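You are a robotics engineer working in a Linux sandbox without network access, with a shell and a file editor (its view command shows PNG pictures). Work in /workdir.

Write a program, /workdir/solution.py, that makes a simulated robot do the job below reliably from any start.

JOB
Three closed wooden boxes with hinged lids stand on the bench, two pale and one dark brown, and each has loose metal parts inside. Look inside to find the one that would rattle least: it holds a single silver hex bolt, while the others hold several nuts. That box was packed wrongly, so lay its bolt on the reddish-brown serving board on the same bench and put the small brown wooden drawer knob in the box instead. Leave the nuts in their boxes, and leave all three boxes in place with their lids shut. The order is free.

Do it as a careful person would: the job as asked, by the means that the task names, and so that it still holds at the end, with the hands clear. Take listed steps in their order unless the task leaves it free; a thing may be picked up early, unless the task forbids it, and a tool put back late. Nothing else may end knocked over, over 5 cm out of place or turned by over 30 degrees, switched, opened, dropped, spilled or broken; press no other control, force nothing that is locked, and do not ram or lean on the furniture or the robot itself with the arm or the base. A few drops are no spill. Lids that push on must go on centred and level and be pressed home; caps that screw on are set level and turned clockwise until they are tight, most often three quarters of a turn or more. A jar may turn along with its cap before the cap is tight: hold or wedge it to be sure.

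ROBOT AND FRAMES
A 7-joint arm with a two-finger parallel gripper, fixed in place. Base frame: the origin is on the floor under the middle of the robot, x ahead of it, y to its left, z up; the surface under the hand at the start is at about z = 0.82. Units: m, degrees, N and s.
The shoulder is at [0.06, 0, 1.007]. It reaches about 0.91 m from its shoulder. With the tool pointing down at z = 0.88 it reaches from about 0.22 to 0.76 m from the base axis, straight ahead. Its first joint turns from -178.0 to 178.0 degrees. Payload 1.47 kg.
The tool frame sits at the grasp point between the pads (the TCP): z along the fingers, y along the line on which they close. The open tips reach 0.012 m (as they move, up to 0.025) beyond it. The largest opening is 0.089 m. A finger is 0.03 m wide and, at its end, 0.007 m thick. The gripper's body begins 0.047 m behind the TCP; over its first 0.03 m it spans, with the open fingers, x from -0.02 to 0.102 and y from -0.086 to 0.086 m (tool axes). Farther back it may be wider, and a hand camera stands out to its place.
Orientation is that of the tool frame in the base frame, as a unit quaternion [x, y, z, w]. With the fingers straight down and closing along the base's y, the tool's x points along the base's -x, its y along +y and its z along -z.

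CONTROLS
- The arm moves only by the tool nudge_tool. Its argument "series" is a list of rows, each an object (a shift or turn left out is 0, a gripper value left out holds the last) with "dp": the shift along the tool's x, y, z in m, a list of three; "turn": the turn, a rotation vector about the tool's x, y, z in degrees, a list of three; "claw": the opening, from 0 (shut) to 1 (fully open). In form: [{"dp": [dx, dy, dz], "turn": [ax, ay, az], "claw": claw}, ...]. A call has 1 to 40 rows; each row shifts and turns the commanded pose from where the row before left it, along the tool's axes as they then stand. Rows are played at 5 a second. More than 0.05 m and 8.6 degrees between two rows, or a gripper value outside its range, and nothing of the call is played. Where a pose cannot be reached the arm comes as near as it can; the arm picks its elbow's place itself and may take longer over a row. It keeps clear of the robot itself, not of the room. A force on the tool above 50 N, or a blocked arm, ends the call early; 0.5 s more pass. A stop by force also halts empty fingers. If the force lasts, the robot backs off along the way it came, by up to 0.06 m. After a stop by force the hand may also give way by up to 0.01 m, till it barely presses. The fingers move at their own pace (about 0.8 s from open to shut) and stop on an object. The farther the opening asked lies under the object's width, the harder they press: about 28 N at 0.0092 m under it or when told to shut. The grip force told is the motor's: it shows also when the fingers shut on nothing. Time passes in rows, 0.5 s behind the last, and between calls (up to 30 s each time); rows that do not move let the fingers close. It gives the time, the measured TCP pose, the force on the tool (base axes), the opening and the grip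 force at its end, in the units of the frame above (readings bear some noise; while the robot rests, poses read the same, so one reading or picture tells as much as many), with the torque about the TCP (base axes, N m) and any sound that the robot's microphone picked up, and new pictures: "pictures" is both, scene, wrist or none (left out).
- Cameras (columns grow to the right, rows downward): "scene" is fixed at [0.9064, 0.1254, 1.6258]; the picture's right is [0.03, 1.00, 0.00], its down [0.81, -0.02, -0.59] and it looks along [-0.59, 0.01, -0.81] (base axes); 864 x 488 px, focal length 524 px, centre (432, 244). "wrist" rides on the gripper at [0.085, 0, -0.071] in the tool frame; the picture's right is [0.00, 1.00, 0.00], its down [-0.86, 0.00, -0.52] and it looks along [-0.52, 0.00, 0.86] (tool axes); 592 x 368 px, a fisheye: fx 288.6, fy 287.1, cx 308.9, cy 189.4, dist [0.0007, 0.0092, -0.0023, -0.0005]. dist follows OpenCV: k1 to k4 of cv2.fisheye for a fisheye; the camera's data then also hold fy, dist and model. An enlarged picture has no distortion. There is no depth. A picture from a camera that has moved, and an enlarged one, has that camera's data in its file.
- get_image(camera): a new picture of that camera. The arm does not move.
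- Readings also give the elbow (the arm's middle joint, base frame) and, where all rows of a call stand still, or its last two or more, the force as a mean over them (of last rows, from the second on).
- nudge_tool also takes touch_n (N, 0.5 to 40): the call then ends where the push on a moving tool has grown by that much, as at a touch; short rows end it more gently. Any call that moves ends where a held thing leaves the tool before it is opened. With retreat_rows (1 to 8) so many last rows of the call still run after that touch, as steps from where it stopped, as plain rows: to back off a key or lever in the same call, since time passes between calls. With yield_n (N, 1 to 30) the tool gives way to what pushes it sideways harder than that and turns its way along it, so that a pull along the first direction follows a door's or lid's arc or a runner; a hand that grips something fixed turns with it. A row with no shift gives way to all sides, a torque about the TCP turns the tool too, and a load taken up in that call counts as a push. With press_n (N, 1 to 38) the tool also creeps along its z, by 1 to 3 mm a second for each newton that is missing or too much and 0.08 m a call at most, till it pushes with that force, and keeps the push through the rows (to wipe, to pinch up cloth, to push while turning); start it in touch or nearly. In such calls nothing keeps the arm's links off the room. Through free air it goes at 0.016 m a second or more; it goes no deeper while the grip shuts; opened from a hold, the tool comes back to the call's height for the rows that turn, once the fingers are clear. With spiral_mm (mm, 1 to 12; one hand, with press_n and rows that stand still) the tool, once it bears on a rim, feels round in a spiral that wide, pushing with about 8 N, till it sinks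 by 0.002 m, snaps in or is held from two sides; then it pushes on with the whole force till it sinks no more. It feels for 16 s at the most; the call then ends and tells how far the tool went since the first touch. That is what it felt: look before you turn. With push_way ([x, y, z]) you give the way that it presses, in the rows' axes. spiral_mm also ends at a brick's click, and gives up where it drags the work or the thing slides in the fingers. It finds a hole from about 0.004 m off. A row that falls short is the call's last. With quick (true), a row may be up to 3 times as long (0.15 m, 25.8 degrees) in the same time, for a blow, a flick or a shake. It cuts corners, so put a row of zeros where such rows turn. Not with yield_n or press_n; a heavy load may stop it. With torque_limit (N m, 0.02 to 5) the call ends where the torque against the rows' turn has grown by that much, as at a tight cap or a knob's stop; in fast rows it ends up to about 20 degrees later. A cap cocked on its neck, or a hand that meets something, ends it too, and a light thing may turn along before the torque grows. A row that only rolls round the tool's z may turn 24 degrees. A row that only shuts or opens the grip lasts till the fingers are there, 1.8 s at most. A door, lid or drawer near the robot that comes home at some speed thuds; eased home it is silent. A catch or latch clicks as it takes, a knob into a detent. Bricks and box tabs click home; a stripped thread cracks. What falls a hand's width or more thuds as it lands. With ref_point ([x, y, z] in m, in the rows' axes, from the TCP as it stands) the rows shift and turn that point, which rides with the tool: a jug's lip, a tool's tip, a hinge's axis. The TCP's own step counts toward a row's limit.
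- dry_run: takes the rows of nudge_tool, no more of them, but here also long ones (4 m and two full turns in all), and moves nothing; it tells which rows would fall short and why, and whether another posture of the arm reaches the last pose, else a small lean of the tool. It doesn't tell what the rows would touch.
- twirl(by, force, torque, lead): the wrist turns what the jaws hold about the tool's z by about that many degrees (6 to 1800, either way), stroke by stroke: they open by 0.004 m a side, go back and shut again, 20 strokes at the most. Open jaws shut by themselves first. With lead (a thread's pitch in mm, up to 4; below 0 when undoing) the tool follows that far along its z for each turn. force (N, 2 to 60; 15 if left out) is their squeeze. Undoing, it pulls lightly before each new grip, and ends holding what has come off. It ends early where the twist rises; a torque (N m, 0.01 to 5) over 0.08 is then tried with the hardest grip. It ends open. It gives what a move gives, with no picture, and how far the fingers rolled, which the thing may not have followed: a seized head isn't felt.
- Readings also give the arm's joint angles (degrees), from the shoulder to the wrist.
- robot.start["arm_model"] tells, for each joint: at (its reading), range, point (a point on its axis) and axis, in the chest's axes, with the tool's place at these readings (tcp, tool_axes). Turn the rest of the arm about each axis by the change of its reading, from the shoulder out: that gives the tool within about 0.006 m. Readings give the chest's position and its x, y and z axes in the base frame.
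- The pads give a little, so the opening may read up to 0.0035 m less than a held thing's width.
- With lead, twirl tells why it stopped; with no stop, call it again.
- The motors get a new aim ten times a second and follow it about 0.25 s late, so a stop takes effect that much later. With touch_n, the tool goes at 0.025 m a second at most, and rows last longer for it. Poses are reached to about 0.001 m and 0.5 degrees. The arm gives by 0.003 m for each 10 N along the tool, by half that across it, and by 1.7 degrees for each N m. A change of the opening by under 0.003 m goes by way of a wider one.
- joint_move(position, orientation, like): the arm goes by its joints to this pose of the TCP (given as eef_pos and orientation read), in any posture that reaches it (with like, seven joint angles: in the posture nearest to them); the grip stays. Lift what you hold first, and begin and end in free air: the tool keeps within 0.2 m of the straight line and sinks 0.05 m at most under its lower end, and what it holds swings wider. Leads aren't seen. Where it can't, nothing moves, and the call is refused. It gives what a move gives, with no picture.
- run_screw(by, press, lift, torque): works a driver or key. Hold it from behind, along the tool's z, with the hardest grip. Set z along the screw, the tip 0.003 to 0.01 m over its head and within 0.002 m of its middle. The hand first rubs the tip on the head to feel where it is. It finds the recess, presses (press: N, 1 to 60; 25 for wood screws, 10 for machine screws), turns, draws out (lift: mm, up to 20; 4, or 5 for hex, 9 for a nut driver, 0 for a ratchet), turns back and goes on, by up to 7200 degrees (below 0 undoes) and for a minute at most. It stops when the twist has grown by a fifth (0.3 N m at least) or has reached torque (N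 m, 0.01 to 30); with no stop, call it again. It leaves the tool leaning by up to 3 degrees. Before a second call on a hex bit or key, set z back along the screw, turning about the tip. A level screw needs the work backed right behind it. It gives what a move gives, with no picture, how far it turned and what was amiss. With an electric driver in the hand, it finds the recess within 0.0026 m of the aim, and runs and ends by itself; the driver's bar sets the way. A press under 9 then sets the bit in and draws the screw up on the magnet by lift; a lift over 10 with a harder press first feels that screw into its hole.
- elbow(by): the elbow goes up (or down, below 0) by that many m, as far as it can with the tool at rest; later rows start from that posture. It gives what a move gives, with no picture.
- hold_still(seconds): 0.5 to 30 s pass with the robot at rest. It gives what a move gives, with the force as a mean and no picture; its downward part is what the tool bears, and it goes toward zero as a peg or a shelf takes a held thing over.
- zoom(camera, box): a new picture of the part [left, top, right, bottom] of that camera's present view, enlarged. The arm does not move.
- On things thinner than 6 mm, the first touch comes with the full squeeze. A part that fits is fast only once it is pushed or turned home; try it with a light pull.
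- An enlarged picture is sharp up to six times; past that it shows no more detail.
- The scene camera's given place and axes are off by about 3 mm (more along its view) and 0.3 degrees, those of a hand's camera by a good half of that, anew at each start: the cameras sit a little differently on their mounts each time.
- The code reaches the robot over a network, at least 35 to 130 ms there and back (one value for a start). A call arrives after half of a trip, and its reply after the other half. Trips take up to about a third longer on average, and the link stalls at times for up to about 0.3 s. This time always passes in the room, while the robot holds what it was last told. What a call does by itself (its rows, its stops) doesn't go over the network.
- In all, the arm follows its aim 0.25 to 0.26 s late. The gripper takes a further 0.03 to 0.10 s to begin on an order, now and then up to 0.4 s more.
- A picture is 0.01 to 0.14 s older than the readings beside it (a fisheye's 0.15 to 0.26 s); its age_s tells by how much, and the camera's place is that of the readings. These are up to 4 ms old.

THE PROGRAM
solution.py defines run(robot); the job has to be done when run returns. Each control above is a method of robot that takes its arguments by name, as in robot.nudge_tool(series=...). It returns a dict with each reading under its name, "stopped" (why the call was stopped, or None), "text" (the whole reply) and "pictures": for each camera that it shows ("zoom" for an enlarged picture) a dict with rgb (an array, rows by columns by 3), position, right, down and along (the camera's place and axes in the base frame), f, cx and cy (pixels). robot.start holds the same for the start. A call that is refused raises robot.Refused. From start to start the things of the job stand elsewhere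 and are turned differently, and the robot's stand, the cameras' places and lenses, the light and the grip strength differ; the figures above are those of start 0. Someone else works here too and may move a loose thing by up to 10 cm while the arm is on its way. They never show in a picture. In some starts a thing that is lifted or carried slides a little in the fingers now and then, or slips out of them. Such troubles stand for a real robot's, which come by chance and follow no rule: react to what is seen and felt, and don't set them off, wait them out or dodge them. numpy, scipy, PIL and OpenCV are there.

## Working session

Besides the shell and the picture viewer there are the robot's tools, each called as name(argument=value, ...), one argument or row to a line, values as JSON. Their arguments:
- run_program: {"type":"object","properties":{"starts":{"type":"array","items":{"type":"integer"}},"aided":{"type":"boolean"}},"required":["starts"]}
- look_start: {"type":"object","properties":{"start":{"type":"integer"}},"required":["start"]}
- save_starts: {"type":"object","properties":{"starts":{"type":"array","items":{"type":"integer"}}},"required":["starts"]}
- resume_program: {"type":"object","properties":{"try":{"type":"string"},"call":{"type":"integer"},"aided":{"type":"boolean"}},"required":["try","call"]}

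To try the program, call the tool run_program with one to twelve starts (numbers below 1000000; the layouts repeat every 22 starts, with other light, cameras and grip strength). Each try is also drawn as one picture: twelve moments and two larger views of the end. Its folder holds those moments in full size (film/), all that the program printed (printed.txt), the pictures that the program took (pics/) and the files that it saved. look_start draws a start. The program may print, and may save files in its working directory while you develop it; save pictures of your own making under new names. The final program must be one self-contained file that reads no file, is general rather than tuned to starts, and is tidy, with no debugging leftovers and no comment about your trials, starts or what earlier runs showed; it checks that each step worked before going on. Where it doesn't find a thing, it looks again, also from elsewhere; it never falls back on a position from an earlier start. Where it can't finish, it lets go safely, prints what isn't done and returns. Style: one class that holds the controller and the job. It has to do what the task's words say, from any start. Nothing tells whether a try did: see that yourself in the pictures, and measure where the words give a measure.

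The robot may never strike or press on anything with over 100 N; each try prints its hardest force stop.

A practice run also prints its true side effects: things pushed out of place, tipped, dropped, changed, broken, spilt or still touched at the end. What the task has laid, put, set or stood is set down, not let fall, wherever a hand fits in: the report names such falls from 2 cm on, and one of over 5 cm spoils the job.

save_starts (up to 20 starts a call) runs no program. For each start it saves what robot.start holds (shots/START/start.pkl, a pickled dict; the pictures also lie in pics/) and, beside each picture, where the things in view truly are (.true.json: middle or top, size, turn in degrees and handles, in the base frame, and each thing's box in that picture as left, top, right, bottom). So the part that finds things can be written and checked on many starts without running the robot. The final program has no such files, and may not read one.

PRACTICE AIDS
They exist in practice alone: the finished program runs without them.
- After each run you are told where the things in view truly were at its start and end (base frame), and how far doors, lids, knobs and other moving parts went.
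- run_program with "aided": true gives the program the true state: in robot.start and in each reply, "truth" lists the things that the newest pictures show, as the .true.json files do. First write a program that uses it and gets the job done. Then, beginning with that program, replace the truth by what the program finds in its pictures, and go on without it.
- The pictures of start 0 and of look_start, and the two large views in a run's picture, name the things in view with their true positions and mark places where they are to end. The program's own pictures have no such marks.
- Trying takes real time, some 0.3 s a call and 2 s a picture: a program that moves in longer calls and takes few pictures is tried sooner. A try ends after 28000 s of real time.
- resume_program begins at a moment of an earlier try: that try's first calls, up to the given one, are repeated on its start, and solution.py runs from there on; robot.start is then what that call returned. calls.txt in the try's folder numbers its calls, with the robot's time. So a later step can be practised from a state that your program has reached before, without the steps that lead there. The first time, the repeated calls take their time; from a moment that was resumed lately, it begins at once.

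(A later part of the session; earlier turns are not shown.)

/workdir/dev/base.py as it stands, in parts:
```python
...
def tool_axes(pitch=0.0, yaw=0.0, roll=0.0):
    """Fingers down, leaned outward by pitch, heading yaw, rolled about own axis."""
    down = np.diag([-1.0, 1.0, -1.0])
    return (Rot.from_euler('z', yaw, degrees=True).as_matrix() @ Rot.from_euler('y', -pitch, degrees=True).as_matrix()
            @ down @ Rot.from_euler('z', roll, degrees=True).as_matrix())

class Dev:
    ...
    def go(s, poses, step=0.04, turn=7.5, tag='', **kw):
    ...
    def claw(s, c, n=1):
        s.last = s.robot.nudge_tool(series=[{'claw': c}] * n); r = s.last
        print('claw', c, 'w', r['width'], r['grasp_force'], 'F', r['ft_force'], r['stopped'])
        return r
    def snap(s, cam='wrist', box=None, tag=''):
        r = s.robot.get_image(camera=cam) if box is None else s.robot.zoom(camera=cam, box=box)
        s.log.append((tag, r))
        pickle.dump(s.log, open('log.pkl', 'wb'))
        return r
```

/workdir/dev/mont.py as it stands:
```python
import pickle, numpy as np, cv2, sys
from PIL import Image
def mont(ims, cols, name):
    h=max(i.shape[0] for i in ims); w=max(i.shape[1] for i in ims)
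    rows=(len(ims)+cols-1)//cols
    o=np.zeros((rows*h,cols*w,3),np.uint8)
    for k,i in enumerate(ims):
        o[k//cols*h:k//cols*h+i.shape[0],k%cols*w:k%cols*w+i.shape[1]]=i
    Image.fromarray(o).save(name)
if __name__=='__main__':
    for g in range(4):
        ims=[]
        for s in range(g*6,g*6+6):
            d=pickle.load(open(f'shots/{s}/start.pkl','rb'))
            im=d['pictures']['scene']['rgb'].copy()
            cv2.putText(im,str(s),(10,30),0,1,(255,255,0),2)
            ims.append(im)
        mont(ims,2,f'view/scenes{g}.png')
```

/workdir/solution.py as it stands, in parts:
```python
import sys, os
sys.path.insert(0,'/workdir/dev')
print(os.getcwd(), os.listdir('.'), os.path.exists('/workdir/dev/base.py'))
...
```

run_program(
  starts=[0],
  aided=true,
)

```text
start 0: the program ran to its end; ended at 10 s after 12 calls; force stops 0; side effects: none; picture: runs/003_start0/film.png
truly, at the start (base frame, m): hinged box lid middle [0.469, 0.27, 0.886], turned to -0.0 degrees (shut 0.0, open 100.0); serving board middle [0.475, 0.051, 0.828], turned -105.0 degrees; drawer knob middle [0.668, 0.183, 0.837], turned -103.0 degrees; hinged box middle [0.47, 0.27, 0.85], turned -90.0 degrees; third bench vice jaw middle [0.346, -0.06, 0.788], slid to 0.006 (shut 0.0, open 0.06); third bench vice handle middle [0.298, -0.06, 0.78], turned to 540.0 degrees (shut 0.0, open 5400.0); serving board middle [0.583, -0.16, 0.828], turned -71.0 degrees
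truly, at the end (base frame, m): hinged box lid middle [0.469, 0.27, 0.886], turned to -0.0 degrees (shut 0.0, open 100.0); serving board middle [0.475, 0.051, 0.828], turned -105.0 degrees; drawer knob middle [0.668, 0.183, 0.837], turned -103.0 degrees; hinged box middle [0.47, 0.27, 0.85], turned -90.0 degrees; hinged box lid middle [0.469, 0.49, 0.886], turned to -0.0 degrees (shut 0.0, open 100.0); hinged box middle [0.47, 0.49, 0.85], turned -90.0 degrees; hinged box lid middle [0.669, 0.44, 0.886], turned to -0.0 degrees (shut 0.0, open 100.0); third bench vice jaw middle [0.346, -0.06, 0.788], slid to 0.006 (shut 0.0, open 0.06); hinged box middle [0.67, 0.44, 0.85], turned -90.0 degrees; third bench vice handle middle [0.298, -0.06, 0.78], turned to 540.0 degrees (shut 0.0, open 5400.0)
truly, parts that move: hinged box lid turns from 0 (shut) to 100 (open) degrees: -0 at the start, -0 to -0 on the way, -0 at the end; third bench vice jaw slides from 0 (shut) to 60 (open) mm: 6 at the start, 6 to 6 on the way, 6 at the end; third bench vice handle turns from 0 (shut) to 5400 (open) degrees: 540 at the start, 540 to 540 on the way, 540 at the end; hinged box lid turns from 0 (shut) to 100 (open) degrees: -0 at the start, -0 to -0 on the way, -0 at the end; hinged box lid turns from 0 (shut) to 100 (open) degrees: -0 at the start, -0 to -0 on the way, -0 at the end; hinged box lid turns from 0 (shut) to 100 (open) degrees: -0 at the start, -0 to -0 on the way, -0 at the end
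[0.16, 0.11, 0.06], 'yaw': -90.0, 'tilt': 0, 'foot_top_z': [0.82, 0.88]}, {'name': 'hinged box lid', 'centre': [0.669, 0.44, 0.886], 'handles': [[0.606, 0.44, 0.886]], 'moves': 'turns', 'axis': [0.0, 1.0, 0.0], 'pivot': [0.726, 0.44, 0.88], 'now': -0.0, 'shut_open': [0.0, 100.0]}, {'name': 'hinged box', 'centre': [0.67, 0.44, 0.85], 'size': [0.16, 0.11, 0.06], 'yaw': -90.0, 'tilt': 0, 'foot_top_z': [0.82, 0.88]}]
 t 4.6 pos [0.5595, 0.3966, 1.0837] err [-20.5  -3.4   3.7] 0.2 F [0.9, -0.7, -0.4] w 0.089 0.0 J [43.3, 53.2, -28.3, 18.3, 23.7, 110.3, -146.0] stop None 
[{'name': 'hinged box lid', 'centre': [0.469, 0.27, 0.886], 'handles': [[0.406, 0.27, 0.886]], 'moves': 'turns', 'axis': [0.0, 1.0, 0.0], 'pivot': [0.526, 0.27, 0.88], 'now': -0.0, 'shut_open': [0.0, 100.0]}, {'name': 'serving board', 'centre': [0.475, 0.051, 0.828], 'size': [0.12, 0.24, 0.016], 'yaw': -105.0, 'tilt': 0, 'foot_top_z': [0.82, 0.836]}, {'name': 'drawer knob', 'centre': [0.668, 0.183, 0.837], 'size': [0.038, 0.036, 0.034], 'yaw': -103.0, 'tilt': 0, 'foot_top_z': [0.82, 0.854]}, {'name': 'hinged box lid', 'centre': [0.669, 0.44, 0.886], 'handles': [[0.606, 0.44, 0.886]], 'moves': 'turns', 'axis': [0.0, 1.0, 0.0], 'pivot': [0.726, 0.44, 0.88], 'now': -0.0, 'shut_open': [0.0, 100.0]}, {'name': 'hinged box lid', 'centre': [0.469, 0.49, 0.886], 'handles': [[0.406, 0.49, 0.886]], 'moves': 'turns', 'axis': [0.0, 1.0, 0.0], 'pivot': [0.526, 0.49, 0.88], 'now': -0.0, 'shut_open': [0.0, 100.0]}, {'name': 'hinged box', 'centre': [0.67, 0.44, 0.85], 'size': [0.16, 0.11, 0.06], 'yaw': -90.0, 'tilt': 0, 'foot_top_z': [0.82, 0.88]}, {'name': 'hinged box', 'centre': [0.47, 0.49, 0.85], 'size': [0.16, 0.11, 0.06], 'yaw': -90.0, 'tilt': 0, 'foot_top_z': [0.82, 0.88]}, {'name': 'hinged box', 'centre': [0.47, 0.27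, 0.85], 'size': [0.16, 0.11, 0.06], 'yaw': -90.0, 'tilt': 0, 'foot_top_z': [0.82, 0.88]}]
 t 7.9 pos [0.3779, 0.2703, 0.9626] err [-2.1  0.3  2.6] 0.1 F [0.3, -0.1, -0.8] w 0.089 0.1 J [85.5, -13.1, -42.5, 127.9, -10.0, 62.3, -131.4] stop None 
3.49 times; it has an f, cx and cy of its own
{'position': array([0.2926, 0.2701, 1.0328]), 'right': array([ 2.3e-03,  1.0e+00, -1.0e-04]), 'down': array([ 0.8554, -0.0019,  0.518 ]), 'along': array([ 0.518 , -0.0013, -0.8554]), 'f': 1006.1, 'cx': 291.6, 'cy': 407.1, 'age_s': 0.223} (592, 592, 3)
 t 9.9 pos [0.3594, 0.2698, 0.9178] err [-0.6 -0.2 -2.2] 0.3 F [0.0, -0.5, -0.3] w 0.0001 18.6 J [73.0, -20.9, -22.8, 150.9, -51.8, 39.9, -91.1] stop None
```

```bash
cd /workdir; ls -R runs/003_start0 | head -50; cut -c1-300 runs/003_start0/printed.txt | head -20; cat runs/003_start0/calls.txt | cut -c1-200
```

```text
runs/003_start0:
calls.txt
film
film.png
log.pkl
pics
printed.txt
solution.py

runs/003_start0/film:
00_0s.png
01_0s.png
02_8s.png
03_8s.png
04_8s.png
05_8s.png
06_10s.png
07_10s.png
08_10s.png
09_10s.png
10_10s.png
11_10s.png

runs/003_start0/pics:
000_scene.json
000_scene.png
000_wrist.json
000_wrist.png
002_wrist.json
002_wrist.png
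004_wrist.json
004_wrist.png
007_wrist.json
007_wrist.png
008_zoom.json
008_zoom.png
010_wrist.json
010_wrist.png
011_zoom.json
011_zoom.png
012_scene.json
012_scene.png
013_zoom.json
013_zoom.png
/workdir/runs/003_start0 ['.link', 'solution.py', 'printed.txt', 'pics'] True
[{'name': 'hinged box lid', 'centre': [0.469, 0.27, 0.886], 'handles': [[0.406, 0.27, 0.886]], 'moves': 'turns', 'axis': [0.0, 1.0, 0.0], 'pivot': [0.526, 0.27, 0.88], 'now': -0.0, 'shut_open': [0.0, 100.0]}, {'name': 'serving board', 'centre': [0.475, 0.051, 0.828], 'size': [0.12, 0.24, 0.016], 'ya
 t 2.9 pos [0.4006, 0.3804, 1.1207] err [0.6 0.4 0.7] 0.0 F [-0.3, 0.0, -0.4] w 0.089 0.2 J [76.3, 9.1, -31.9, 82.1, 4.8, 90.2, -135.2] stop None 
dict_keys(['stopped', 'text', 'taken', 'truth', 'pictures'])
taken
[{'name': 'hinged box lid', 'centre': [0.469, 0.27, 0.886], 'handles': [[0.406, 0.27, 0.886]], 'moves': 'turns', 'axis': [0.0, 1.0, 0.0], 'pivot': [0.526, 0.27, 0.88], 'now': -0.0, 'shut_open': [0.0, 100.0]}, {'name': 'serving board', 'centre': [0.475, 0.051, 0.828], 'size': [0.12, 0.24, 0.016], 'ya
 t 4.6 pos [0.5595, 0.3966, 1.0837] err [-20.5  -3.4   3.7] 0.2 F [0.9, -0.7, -0.4] w 0.089 0.0 J [43.3, 53.2, -28.3, 18.3, 23.7, 110.3, -146.0] stop None 
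[{'name': 'hinged box lid', 'centre': [0.469, 0.27, 0.886], 'handles': [[0.406, 0.27, 0.886]], 'moves': 'turns', 'axis': [0.0, 1.0, 0.0], 'pivot': [0.526, 0.27, 0.88], 'now': -0.0, 'shut_open': [0.0, 100.0]}, {'name': 'serving board', 'centre': [0.475, 0.051, 0.828], 'size': [0.12, 0.24, 0.016], 'ya
 t 7.9 pos [0.3779, 0.2703, 0.9626] err [-2.1  0.3  2.6] 0.1 F [0.3, -0.1, -0.8] w 0.089 0.1 J [85.5, -13.1, -42.5, 127.9, -10.0, 62.3, -131.4] stop None 
3.49 times; it has an f, cx and cy of its own
{'position': array([0.2926, 0.2701, 1.0328]), 'right': array([ 2.3e-03,  1.0e+00, -1.0e-04]), 'down': array([ 0.8554, -0.0019,  0.518 ]), 'along': array([ 0.518 , -0.0013, -0.8554]), 'f': 1006.1, 'cx': 291.6, 'cy': 407.1, 'age_s': 0.223} (592, 592, 3)
 t 9.9 pos [0.3594, 0.2698, 0.9178] err [-0.6 -0.2 -2.2] 0.3 F [0.0, -0.5, -0.3] w 0.0001 18.6 J [73.0, -20.9, -22.8, 150.9, -51.8, 39.9, -91.1] stop None 
1 2.9 s nudge_tool
2 2.9 s get_image
3 4.6 s nudge_tool
4 4.8 s get_image
5 7.9 s nudge_tool
6 8.0 s get_image
7 8.1 s zoom
8 9.9 s nudge_tool
9 9.9 s get_image
10 10.0 s zoom
11 10.2 s get_image
12 10.3 s zoom
```

View /workdir/runs/003_start0/film.png

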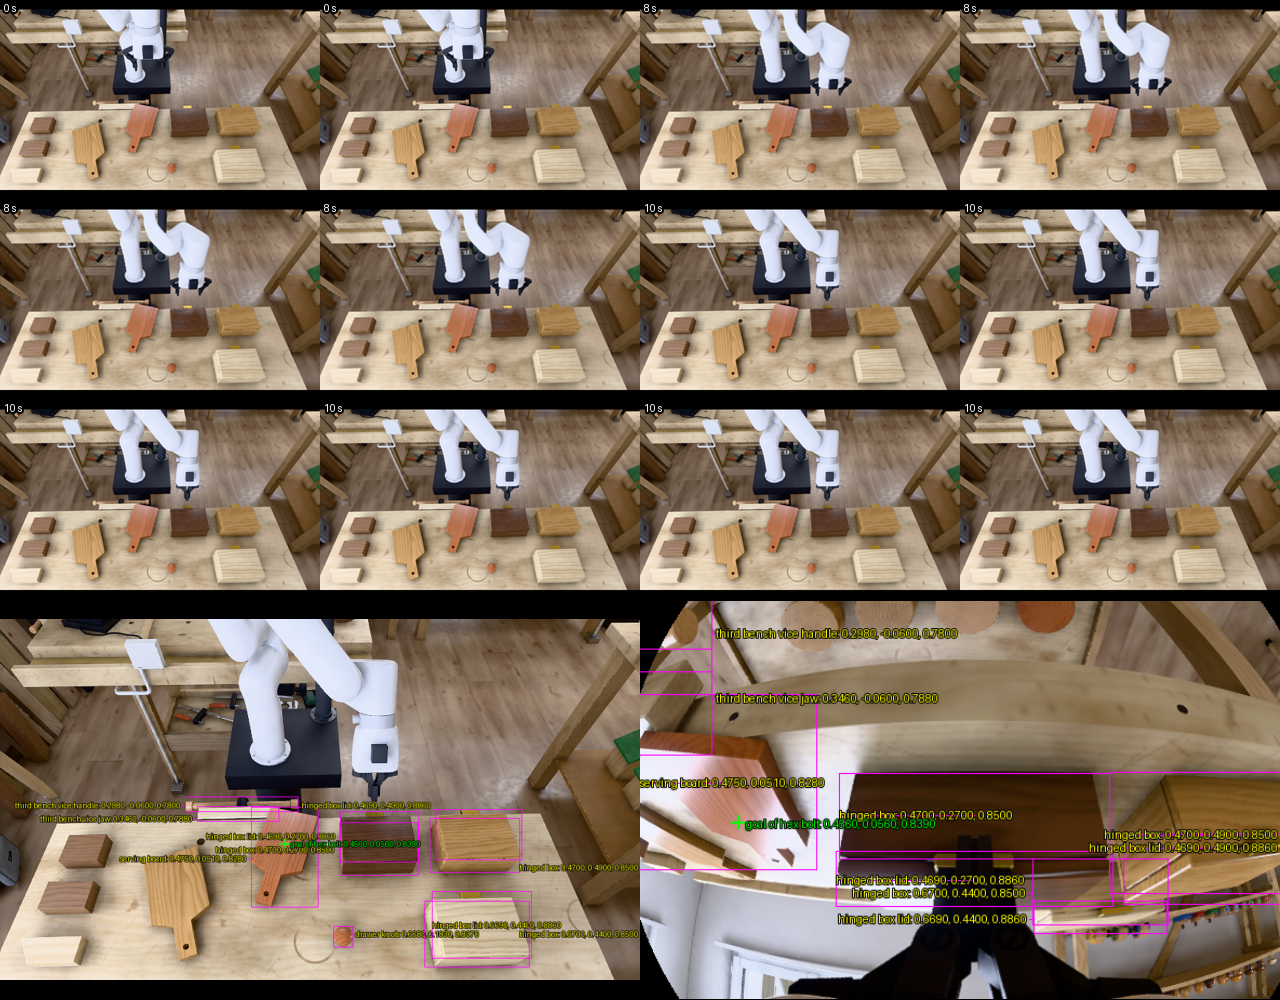

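```bash
cd /workdir; cat > dev/show.py <<'E'
import sys,glob; sys.path.insert(0,'/workdir/dev')
from mont import *
run=glob.glob(f'/workdir/runs/{sys.argv[1]}*')[0]; cols=int(sys.argv[2])
fs=sorted(glob.glob(run+'/pics/*.png'))
if len(sys.argv)>3:
    sel=sys.argv[3:]
    fs=[f for k in sel for f in fs if k in f.split('/')[-1]]
ims=[]
for f in fs:
    im=np.array(Image.open(f).convert('RGB'))
    if im.shape[1]>600: im=cv2.resize(im,(592,int(im.shape[0]*592/im.shape[1])),interpolation=cv2.INTER_AREA)
    cv2.putText(im,f.split('/')[-1][:-4],(5,20),0,0.6,(0,255,255),2); ims.append(im)
mont(ims,cols,'/workdir/view/show.png')
E
python3 dev/show.py 003 3 002 004 007 008 011 013
```

```text
(no output)
```

View /workdir/view/show.png

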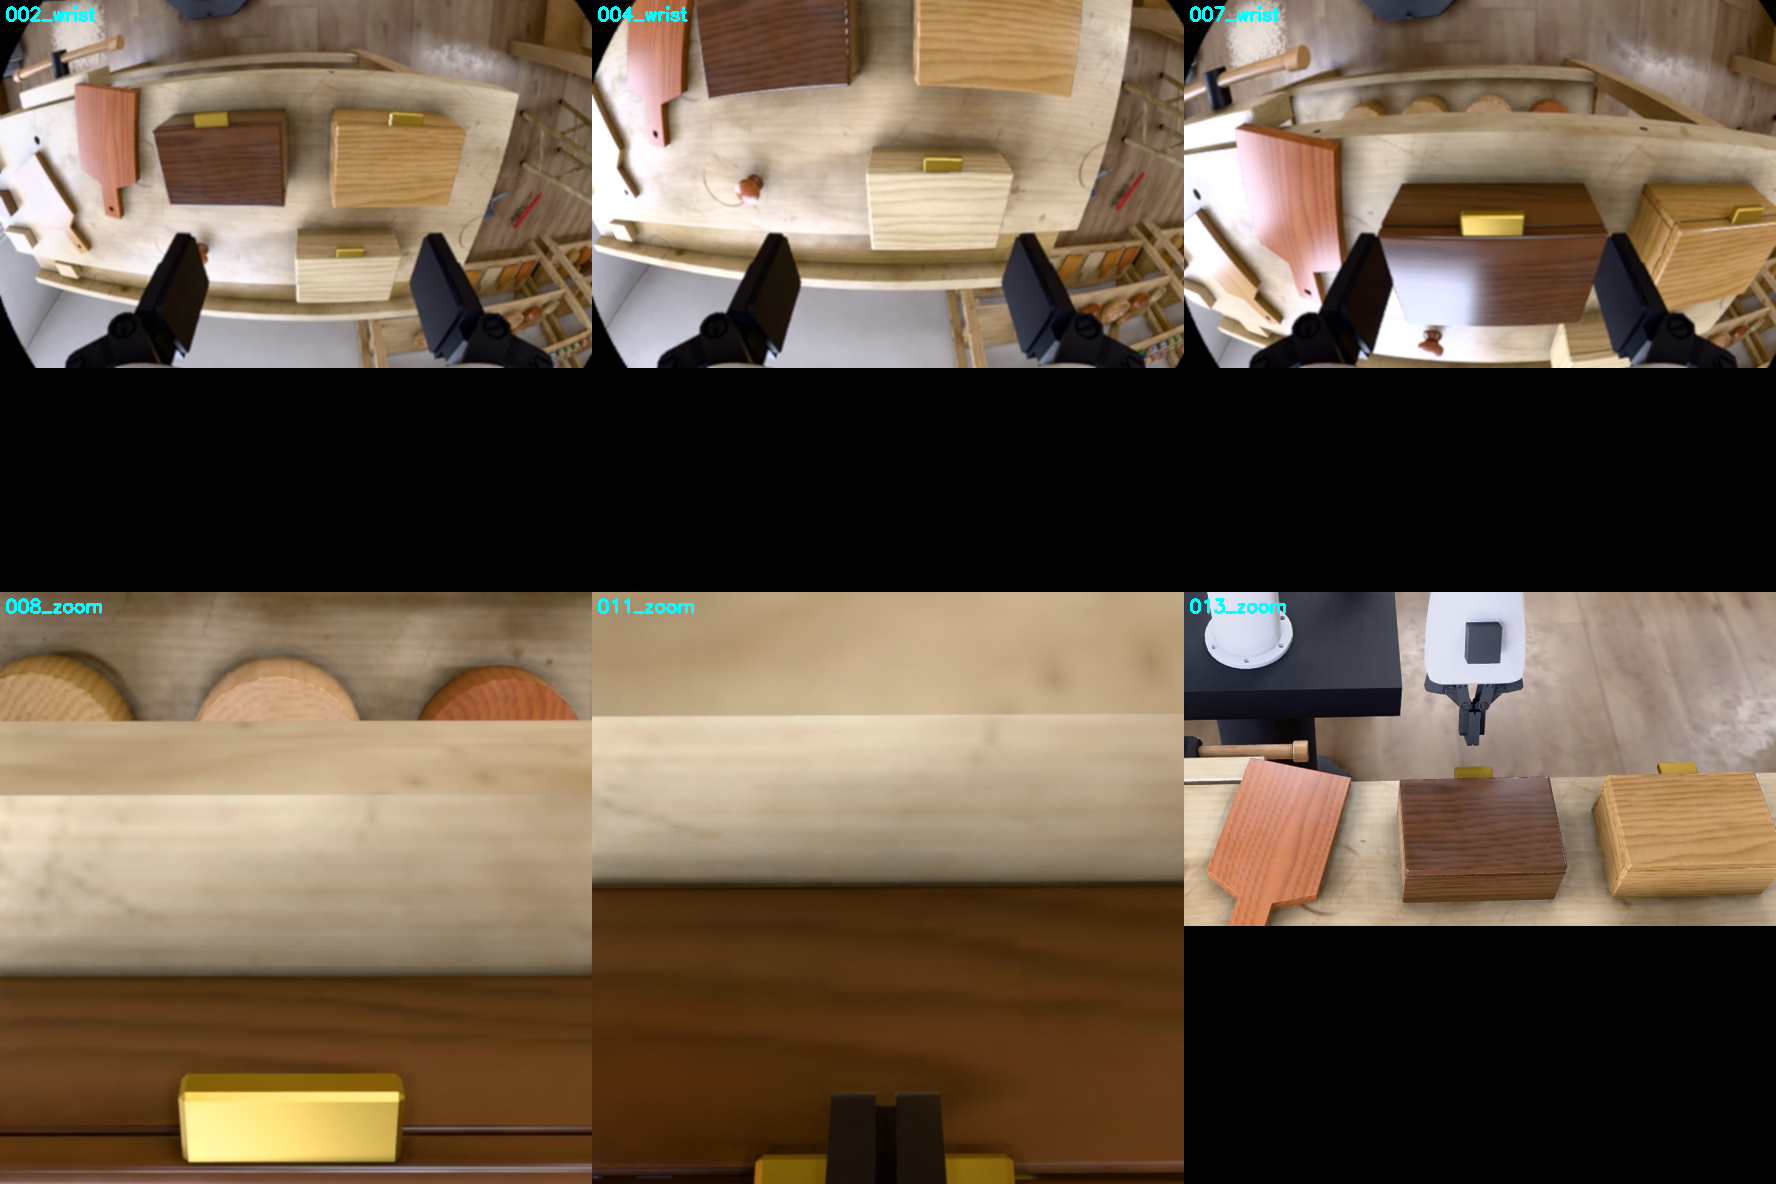

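```bash
cd /workdir; cat > solution.py <<'E'
import sys, os
sys.path.insert(0,'/workdir/dev')
from base import *
def lid(r,y):
    return [(t['now']) for t in r['truth'] if t['name']=='hinged box lid' and abs(t['centre'][1]-y)<0.02], [(t['centre'],t['yaw']) for t in r['truth'] if t['name']=='hinged box' and abs(t['centre'][1]-y)<0.02]
def zoom_at(d,P,half=0.16):
    c=d.robot.start['pictures']['scene']; v=np.array(P)-c['position']; z=v@c['along']
    u=c['cx']+c['f']*(v@c['right'])/z; w=c['cy']+c['f']*(v@c['down'])/z; h=half*c['f']/z
    return d.snap('scene',box=[int(u-h),int(w-h),int(u+h),int(w+h)])
def run(robot):
    d=Dev(robot)
    c=robot.start['pictures']['scene']
    # tool axis square to the view
    P=np.array([0.50,0.0,1.0])
    R=tool_axes(0)
    pitch=np.degrees(np.arcsin(-c['along'][2]))
    R=Rot.from_euler('x',-pitch+8,degrees=True).as_matrix()@R
    d.go([(P,R,0.0)])
    zoom_at(d,P-0.08*R[:,2]); print(d.p,d.last['orientation'])
    R2=R@Rot.from_euler('z',90,degrees=True).as_matrix()
    d.go([(P,R2,0.0)])
    zoom_at(d,P-0.08*R[:,2]); print(d.p,d.last['orientation'])
    d.claw(0.5,4)
    zoom_at(d,P-0.08*R[:,2]); print(d.p,d.last['orientation'])
    d.claw(1,4)
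    zoom_at(d,P-0.08*R[:,2]); print(d.p,d.last['orientation'])
    # lid test
    bx,by=0.47,0.22
    d.go([([0.38,by,1.0],tool_axes(30),0.65)])
    r=d.snap()
    t=[t for t in r['truth'] if t['name']=='hinged box lid']; t=min(t,key=lambda t:t['centre'][1]+t['centre'][0])
    piv=np.array(t['pivot']); by=piv[1]; print(piv)
    def pose(phi,theta):
        R=tool_axes(theta)
        L=Rot.from_euler('y',phi,degrees=True).as_matrix()
        g=piv+L@np.array([-0.122,0,0.006])
        return g-R@np.array([-0.008,0,0.016]),R
    p,R=pose(0,30)
    d.go([(p-0.03*R[:,2],R)]); d.go([(p,R)],step=0.01)
    d.snap()
    d.claw(0.40,4); d.snap()
    print(robot.hold_still(seconds=1)['ft_force'])
    for phi in (5,10,20):
        d.go([pose(phi,30)],step=0.006); print(lid(d.snap(),by)); print(robot.hold_still(seconds=1)['ft_force'])
    r=d.claw(0.65,4); print(r['text']);print(lid(d.snap(),by))
    r=robot.hold_still(seconds=3); print(r['text']);print(lid(d.snap(),by))
E
```

```text
(no output)
```

run_program(
  starts=[21],
  aided=true,
)

```text
start 21: the program ran to its end; ended at 33 s after 29 calls; force stops 0; side effects: none; picture: runs/004_start21/film.png
truly, at the start (base frame, m): hinged box lid middle [0.469, 0.22, 0.886], turned to -0.0 degrees (shut 0.0, open 100.0); serving board middle [0.573, 0.031, 0.828], turned -78.0 degrees; drawer knob middle [0.646, 0.153, 0.837], turned 43.0 degrees; third bench vice jaw middle [0.346, -0.11, 0.788], slid to 0.006 (shut 0.0, open 0.06)
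truly, at the end (base frame, m): hinged box lid middle [0.47, 0.22, 0.886], turned to -0.0 degrees (shut 0.0, open 100.0); serving board middle [0.573, 0.031, 0.828], turned -78.0 degrees; drawer knob middle [0.646, 0.153, 0.837], turned 43.0 degrees; hinged box middle [0.471, 0.22, 0.85], turned -90.0 degrees; hinged box lid middle [0.469, 0.44, 0.886], turned to -0.0 degrees (shut 0.0, open 100.0); hinged box middle [0.47, 0.44, 0.85], turned -90.0 degrees; hinged box lid middle [0.669, 0.39, 0.886], turned to -0.0 degrees (shut 0.0, open 100.0); hinged box middle [0.67, 0.39, 0.85], turned -90.0 degrees; third bench vice jaw middle [0.346, -0.11, 0.788], slid to 0.006 (shut 0.0, open 0.06); third bench vice handle middle [0.298, -0.11, 0.78], turned to 540.0 degrees (shut 0.0, open 5400.0)
truly, parts that move: hinged box lid turns from 0 (shut) to 100 (open) degrees: -0 at the start, -0 to -0 on the way, -0 at the end; third bench vice jaw slides from 0 (shut) to 60 (open) mm: 6 at the start, 6 to 6 on the way, 6 at the end; hinged box lid turns from 0 (shut) to 100 (open) degrees: -0 at the start, -0 to -0 on the way, -0 at the end; third bench vice handle turns from 0 (shut) to 5400 (open) degrees: 540 at the start, 540 to 540 on the way, 540 at the end; hinged box lid turns from 0 (shut) to 100 (open) degrees: -0 at the start, -0 to -0 on the way, -0 at the end; hinged box lid turns from 0 (shut) to 100 (open) degrees: -0 at the start, -0 to -0 on the way, -0 at the end; hinged box lid turns from 0 (shut) to 100 (open) degrees: -0 at the start, -0 to -0 on the way, -0 at the end; hinged box lid turns from 0 (shut) to 100 (open) degrees: 5.2 at the start, 5.2 to 5.2 on the way, 5.2 at the end
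128.3, 175.4] stop None 
[ 0.498  -0.0012  1.0021] [0.416, 0.88, -0.205, 0.097]
claw 0.5 w 0.0442 0.0 F [-0.5, 0.2, 0.6] None
[ 4.9800e-01 -1.0000e-03  1.0021e+00] [0.415, 0.881, -0.204, 0.097]
claw 1 w 0.0891 0.0 F [0.3, -0.5, -0.4] None
[ 4.9800e-01 -1.0000e-03  1.0021e+00] [0.415, 0.881, -0.204, 0.097]
 t 11.6 pos [0.3808, 0.2213, 0.9989] err [ 0.8  1.3 -1.1] 0.4 F [0.0, 1.2, 0.9] w 0.0579 0.0 J [-61.2, -114.4, 47.5, 143.0, 81.4, 106.2, 163.3] stop None 
[0.526 0.22  0.88 ]
 t 12.9 pos [0.3749, 0.2181, 0.9231] err [ 0.8 -1.9  1.3] 0.2 F [1.1, 0.7, 0.7] w 0.0579 0.1 J [-42.6, -111.9, 66.9, 152.4, 86.7, 90.6, 168.4] stop None 
 t 14.3 pos [0.3892, 0.222, 0.8948] err [ 0.1  2.  -1.1] 0.3 F [0.3, -0.3, 0.0] w 0.0579 0.1 J [-40.8, -107.1, 74.4, 152.1, 90.3, 82.8, 168.9] stop None 
claw 0.4 w 0.0401 14.3 F [-0.4, -0.5, 0.2] None
[-0.4, -0.2, -0.5]
 t 19.2 pos [0.3891, 0.2195, 0.9059] err [-1.  -0.5 -0.6] 0.4 F [-0.6, 0.4, -0.8] w 0.0401 13.3 J [-41.9, -106.0, 72.0, 151.8, 88.4, 83.4, 168.3] stop None 
([5.5], [([0.469, 0.219, 0.85], -90.0)])
[-0.3, 0.4, -0.3]
 t 22.1 pos [0.3926, 0.2195, 0.9185] err [ 0.6 -0.5  1.5] 0.4 F [-1.0, -0.7, -0.5] w 0.0401 13.5 J [-43.8, -104.6, 69.6, 150.2, 86.1, 83.7, 167.5] stop None 
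([11.3], [([0.471, 0.219, 0.85], -90.0)])
[-0.5, -0.9, -0.7]
 t 25.4 pos [0.399, 0.2202, 0.9366] err [ 0.5  0.2 -0.6] 0.3 F [-0.3, -0.3, 0.2] w 0.0401 13.1 J [-46.5, -103.6, 66.5, 148.3, 84.2, 84.5, 166.5] stop None 
([20.9], [([0.471, 0.22, 0.85], -90.0)])
[0.0, -0.1, -0.3]
claw 0.65 w 0.0574 0.0 F [-0.5, 1.3, 0.5] None
t: 28.8
eef_pos: [0.3989, 0.2202, 0.9365]
orientation: [0.0, 0.965, -0.001, 0.261]
ft_force: [-0.5, 1.3, 0.5]
mean force: [0.14, -0.13, -0.17]
moment: [0.02, 0.04, 0.0]
width: 0.0574
grasp_force: 0.0
joint angles: [-46.5, -103.7, 66.5, 148.3, 84.3, 84.4, 166.6]
elbow: [-0.105, 0.242, 0.9573]
joints allow a turn about the tool's z of: [10.0, -30.0]
chest position: [0.0002, 0.0, 1.0071]
chest axes: [[1.0, 0.0, 0.0], [0.0, 1.0, 0.0], [0.0, 0.0, 1.0]]
heard: thud
([-0.0], [([0.471, 0.22, 0.85], -90.0)])
t: 32.6
eef_pos: [0.3989, 0.2202, 0.9365]
orientation: [0.0, 0.965, -0.001, 0.261]
ft_force: [-0.6, -0.5, -0.3]
mean force: [0.01, -0.06, 0.01]
moment: [-0.04, -0.01, -0.01]
width: 0.0574
grasp_force: 0.0
joint angles: [-46.5, -103.7, 66.5, 148.3, 84.3, 84.4, 166.6]
elbow: [-0.105, 0.242, 0.9573]
chest position: [0.0002, 0.0, 1.0071]
chest axes: [[1.0, 0.0, 0.0], [0.0, 1.0, 0.0], [0.0, 0.0, 1.0]]
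([-0.0], [([0.471, 0.22, 0.85], -90.0)])
```

```bash
cd /workdir; head -8 runs/004_start21/printed.txt | cut -c1-250; ls runs/004_start21/pics | grep png | tr '\n' ' '; cat > dev/prof.py <<'E'
import sys; sys.path.insert(0,'/workdir/dev')
from mont import *
from base import *
import re
log=pickle.load(open('/workdir/runs/004_start21/log.pkl','rb'))
txt=open('/workdir/runs/004_start21/printed.txt').read().split('\n')
poses=[l for l in txt if l.startswith('[') and l.count('[')==2][:4]
ims=[]
for k,(l,(tag,r)) in enumerate(zip(poses,log)):
    nums=[float(x) for x in re.findall(r'-?\d+\.?\d*(?:e[-+]\d+)?',l)]
    p=np.array(nums[:3]);R=Rot.from_quat(nums[3:]).as_matrix()
    c=r['pictures']['zoom']
    a=R[:,0] if k==0 else R[:,1]
    S=3000
    u,v=np.meshgrid(np.arange(-0.13,0.13,1/S),np.arange(-0.22,0.05,1/S))
    P=p+u[...,None]*a+v[...,None]*R[:,2]-c['position']
    z=P@c['along']
    im=cv2.remap(c['rgb'],(c['cx']+c['f']*(P@c['right'])/z-.5).astype('f4'),(c['cy']+c['f']*(P@c['down'])/z-.5).astype('f4'),cv2.INTER_LINEAR)
    im=(255*(im/255.)**0.6).astype('u1')
    for t in np.arange(-0.12,0.121,0.02):
        x=int((t+0.13)*S); cv2.line(im,(x,0),(x,im.shape[0]),(0,160,0),1); cv2.putText(im,str(round(t*1000)),(x+2,12),0,0.4,(255,0,0),1)
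    for t in np.arange(-0.2,0.05,0.02):
        y=int((t+0.22)*S); cv2.line(im,(0,y),(im.shape[1],y),(0,160,0),1); cv2.putText(im,str(round(t*1000)),(2,y-2),0,0.4,(255,0,0),1)
    ims.append(im)
mont(ims,2,'/workdir/view/show.png')
E
python3 dev/prof.py
```

```text
 t 2.3 pos [0.5011, -0.0009, 0.9983] err [ 1.1 -0.9 -1.7] 0.3 F [0.0, -0.1, 0.2] w 0.0 18.6 J [-95.0, -77.7, 67.8, 115.0, 47.7, 88.5, 142.8] stop None 
[ 5.011e-01 -9.000e-04  9.983e-01] [0.002, 0.974, -0.227, 0.0]
 t 4.8 pos [0.498, -0.0012, 1.0021] err [-2.  -1.2  2.1] 39.4 F [-0.2, -0.4, -0.2] w 0.0 18.7 J [-124.6, -115.7, 35.4, 111.2, 77.1, 128.3, 175.4] stop None 
[ 0.498  -0.0012  1.0021] [0.416, 0.88, -0.205, 0.097]
claw 0.5 w 0.0442 0.0 F [-0.5, 0.2, 0.6] None
[ 4.9800e-01 -1.0000e-03  1.0021e+00] [0.415, 0.881, -0.204, 0.097]
claw 1 w 0.0891 0.0 F [0.3, -0.5, -0.4] None
[ 4.9800e-01 -1.0000e-03  1.0021e+00] [0.415, 0.881, -0.204, 0.097]
000_scene.png 000_wrist.png 002_zoom.png 004_zoom.png 007_zoom.png 009_zoom.png 011_wrist.png 015_wrist.png 017_wrist.png 021_wrist.png 024_wrist.png 028_wrist.png 031_wrist.png 034_wrist.png 
```

View /workdir/view/show.png

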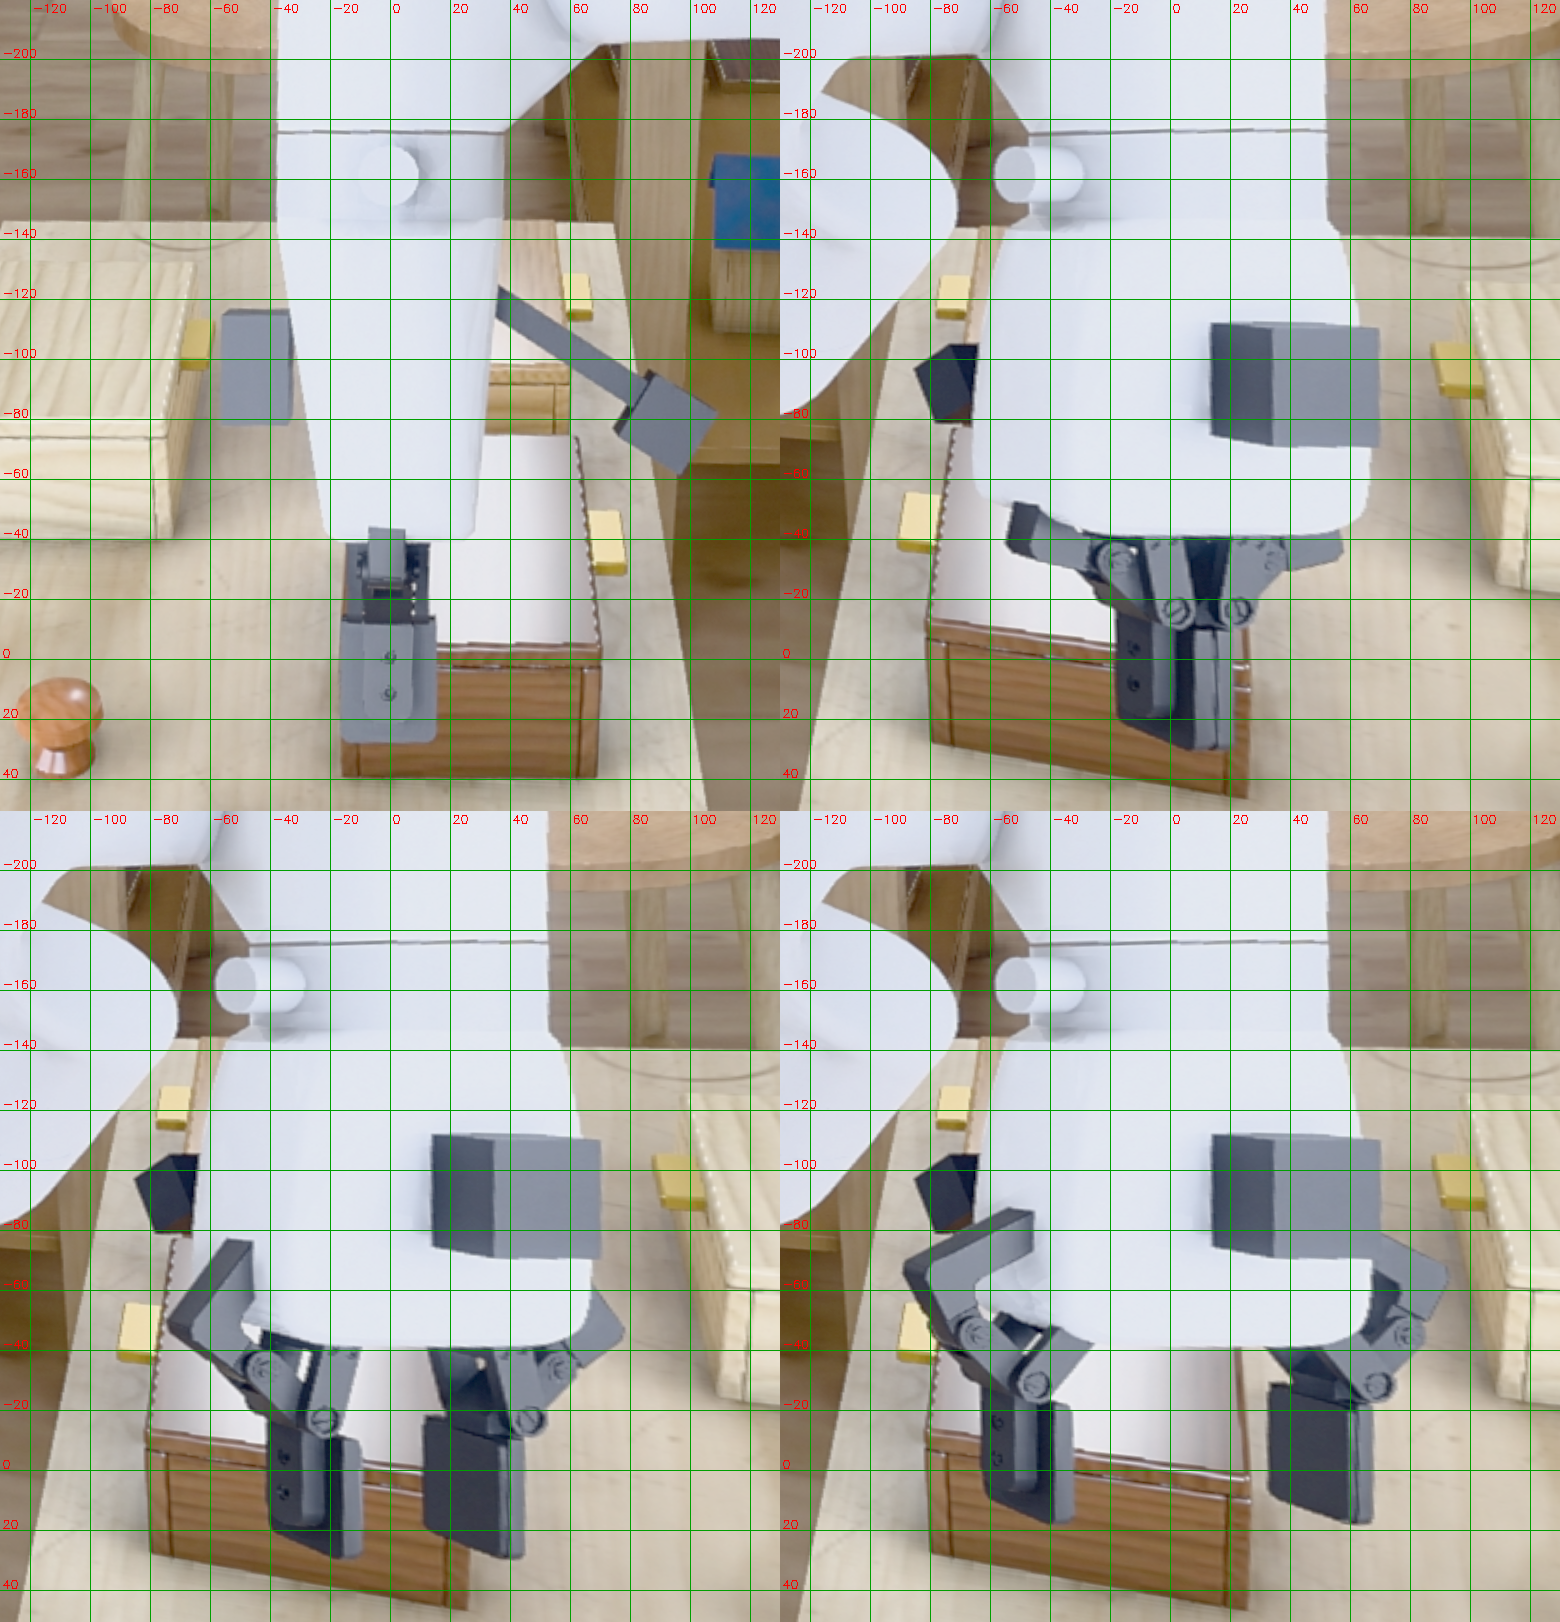

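```bash
cd /workdir
cat > dev/kin.py <<'E'
import numpy as np, pickle
from scipy.spatial.transform import Rotation as Rot
from scipy.optimize import least_squares
class Arm:
    def __init__(s,start):
        m=start['arm_model']; s.at=np.array(m['at']); s.rng=np.array(m['range']); s.pt=np.array(m['point']); s.ax=np.array(m['axis'])
        s.ax/=np.linalg.norm(s.ax,axis=1)[:,None]
        s.tcp=np.array(m['tcp']); s.R=np.array(m['tool_axes']).T; s.chest=np.array(start['chest position'])
    def fk(s,q,links=False):
        R=np.eye(3); t=np.zeros(3); L=[]
        Rs=Rot.from_rotvec(s.ax*np.radians(np.array(q)-s.at)[:,None]).as_matrix()
        for i in range(7):
            L.append(R@s.pt[i]+t+s.chest)
            t=t+R@(s.pt[i]-Rs[i]@s.pt[i]); R=R@Rs[i]
        if links: return L
        return R@s.tcp+t+s.chest, R@s.R
    def ik(s,p,R,q0,w=1e-5):
        q0=np.array(q0,float)
        def f(q):
            a,B=s.fk(q); return np.r_[a-p,0.2*Rot.from_matrix(B@R.T).as_rotvec(),w*(q-q0)]
        r=least_squares(f,np.clip(q0,s.rng[:,0]+1,s.rng[:,1]-1),bounds=(s.rng[:,0],s.rng[:,1]))
        return r.x,np.linalg.norm(r.fun[:6])
E
cat > dev/t1.py <<'E'
import sys,json; sys.path.insert(0,'/workdir/dev')
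from kin import *; from base import *
np.set_printoptions(precision=3,suppress=True,linewidth=160)
for s in range(22):
    v=None
    for k in (s,s+22):
        if k>=40: continue
        for c in ('scene','wrist'):
            for x in json.load(open(f'/workdir/shots/{k}/pics/000_{c}.true.json'))['things']:
                if 'jaw' in x['name']: v=np.array(x['centre'][:2])-[0.346,-0.06]
                if x['name']=='hinged box lid' and v is None: v=x['centre']
    print(s,v,end='; ')
print()
A=Arm(pickle.load(open('/workdir/shots/0/start.pkl','rb')))
print(A.fk(np.zeros(7),True),A.fk(np.zeros(7)))
for name,(bx,by) in dict(dn=(0.42,0.22),df=(0.52,0.32),of=(0.52,0.54),p0=(0.67,0.44),px=(0.72,0.44),py=(0.67,0.49),pxy=(0.72,0.49)).items():
    for phi in (0,50,100):
        g=np.array([bx+0.056,by,0.88])+Rot.from_euler('y',phi,degrees=True).apply([-0.124,0,0.006])
        out=f'{name} phi {phi}: '
        for th in (0,10,20,30,40,50,55,60,70):
            R=tool_axes(th,0,180); p=g-R@np.array([-0.010 if name[0]=='p' else 0.010,0,0.020])
            q,e=A.ik(p,R,[35,10,0,80,0,70,30])
            out+=f'{th}:{q[3]:.0f}' +('! ' if e>0.001 else ' ')
        print(out)
E
python3 dev/t1.py
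```

```text
0 [0. 0.]; 1 [0.468, 0.32, 0.886]; 2 [-0.05  0.  ]; 3 [-0.05  0.  ]; 4 [0.05 0.  ]; 5 [-0.05  0.  ]; 6 [ 0.   -0.05]; 7 [0.468, 0.32, 0.886]; 8 [0.469, 0.27, 0.886]; 9 [0.519, 0.27, 0.886]; 10 [0.469, 0.22, 0.886]; 11 [0. 0.]; 12 [-0.05  0.  ]; 13 [-0.05  0.05]; 14 [0.469, 0.32, 0.886]; 15 [-0.05  0.05]; 16 [0. 0.]; 17 [0.419, 0.27, 0.886]; 18 [-0.05  0.  ]; 19 [ 0.   -0.05]; 20 [0. 0.]; 21 [ 0.   -0.05]; 
[array([0.06 , 0.   , 1.007]), array([0.06 , 0.   , 1.007]), array([0.06, 0.  , 1.3 ]), array([0.112, 0.   , 1.3  ]), array([0.035, 0.   , 1.643]), array([0.035, 0.   , 1.643]), array([-0.041,  0.   ,  1.74 ])] (array([-0.041,  0.   ,  1.889]), array([[-1.,  0.,  0.],
       [-0., -1., -0.],
       [ 0., -0.,  1.]]))
dn phi 0: 0:145 10:153 20:160 30:166 40:171 50:168 55:168 60:169 70:169 
dn phi 50: 0:127 10:136 20:144 30:151 40:158 50:164 55:168 60:163 70:165 
dn phi 100: 0:106 10:117 20:127 30:136 40:143 50:146 55:146 60:147 70:150 
df phi 0: 0:116 10:125 20:132 30:137 40:139 50:140 55:141 60:142 70:144 
df phi 50: 0:97 10:108 20:117 30:125 40:130 50:133 55:134 60:136 70:138 
df phi 100: 0:65 10:83 20:96 30:106 40:114 50:118 55:119 60:120 70:123 
of phi 0: 0:66 10:78 20:87 30:93 40:97 50:99 55:99 60:100 70:100 
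of phi 50: 0:23! 10:51 20:68 30:78 40:86 50:91 55:92 60:94 70:96 
of phi 100: 0:23! 10:23! 20:23! 30:49 40:65 50:74 55:77 60:79 70:82 
p0 phi 0: 0:33 10:63 20:78 30:89 40:96 50:99 55:100 60:101 70:103 
p0 phi 50: 0:23! 10:23! 20:48 30:68 40:81 50:88 55:90 60:92 70:95 
p0 phi 100: 0:23! 10:23! 20:23! 30:23! 40:35 50:59 55:65 60:70 70:78 
px phi 0: 0:23! 10:32 20:62 30:77 40:86 50:93 55:97 60:92 70:95 
px phi 50: 0:23! 10:23! 20:23! 30:48 40:67 50:78 55:81 60:83 70:85 
px phi 100: 0:23! 10:23! 20:23! 30:23! 40:23! 50:23! 55:40 60:49 70:60 
py phi 0: 0:23! 10:39 20:63 30:76 40:85 50:90 55:91 60:91 70:93 
py phi 50: 0:23! 10:23! 20:23! 30:49 40:67 50:77 55:80 60:82 70:84 
py phi 100: 0:23! 10:23! 20:23! 30:23! 40:23! 50:28 55:45 60:53 70:61 
pxy phi 0: 0:23! 10:23! 20:37 30:61 40:73 50:81 55:84 60:88 70:84 
pxy phi 50: 0:23! 10:23! 20:23! 30:23! 40:47 50:63 55:68 60:72 70:75 
pxy phi 100: 0:23! 10:23! 20:23! 30:23! 40:23! 50:23! 55:23! 60:23! 70:33 
```

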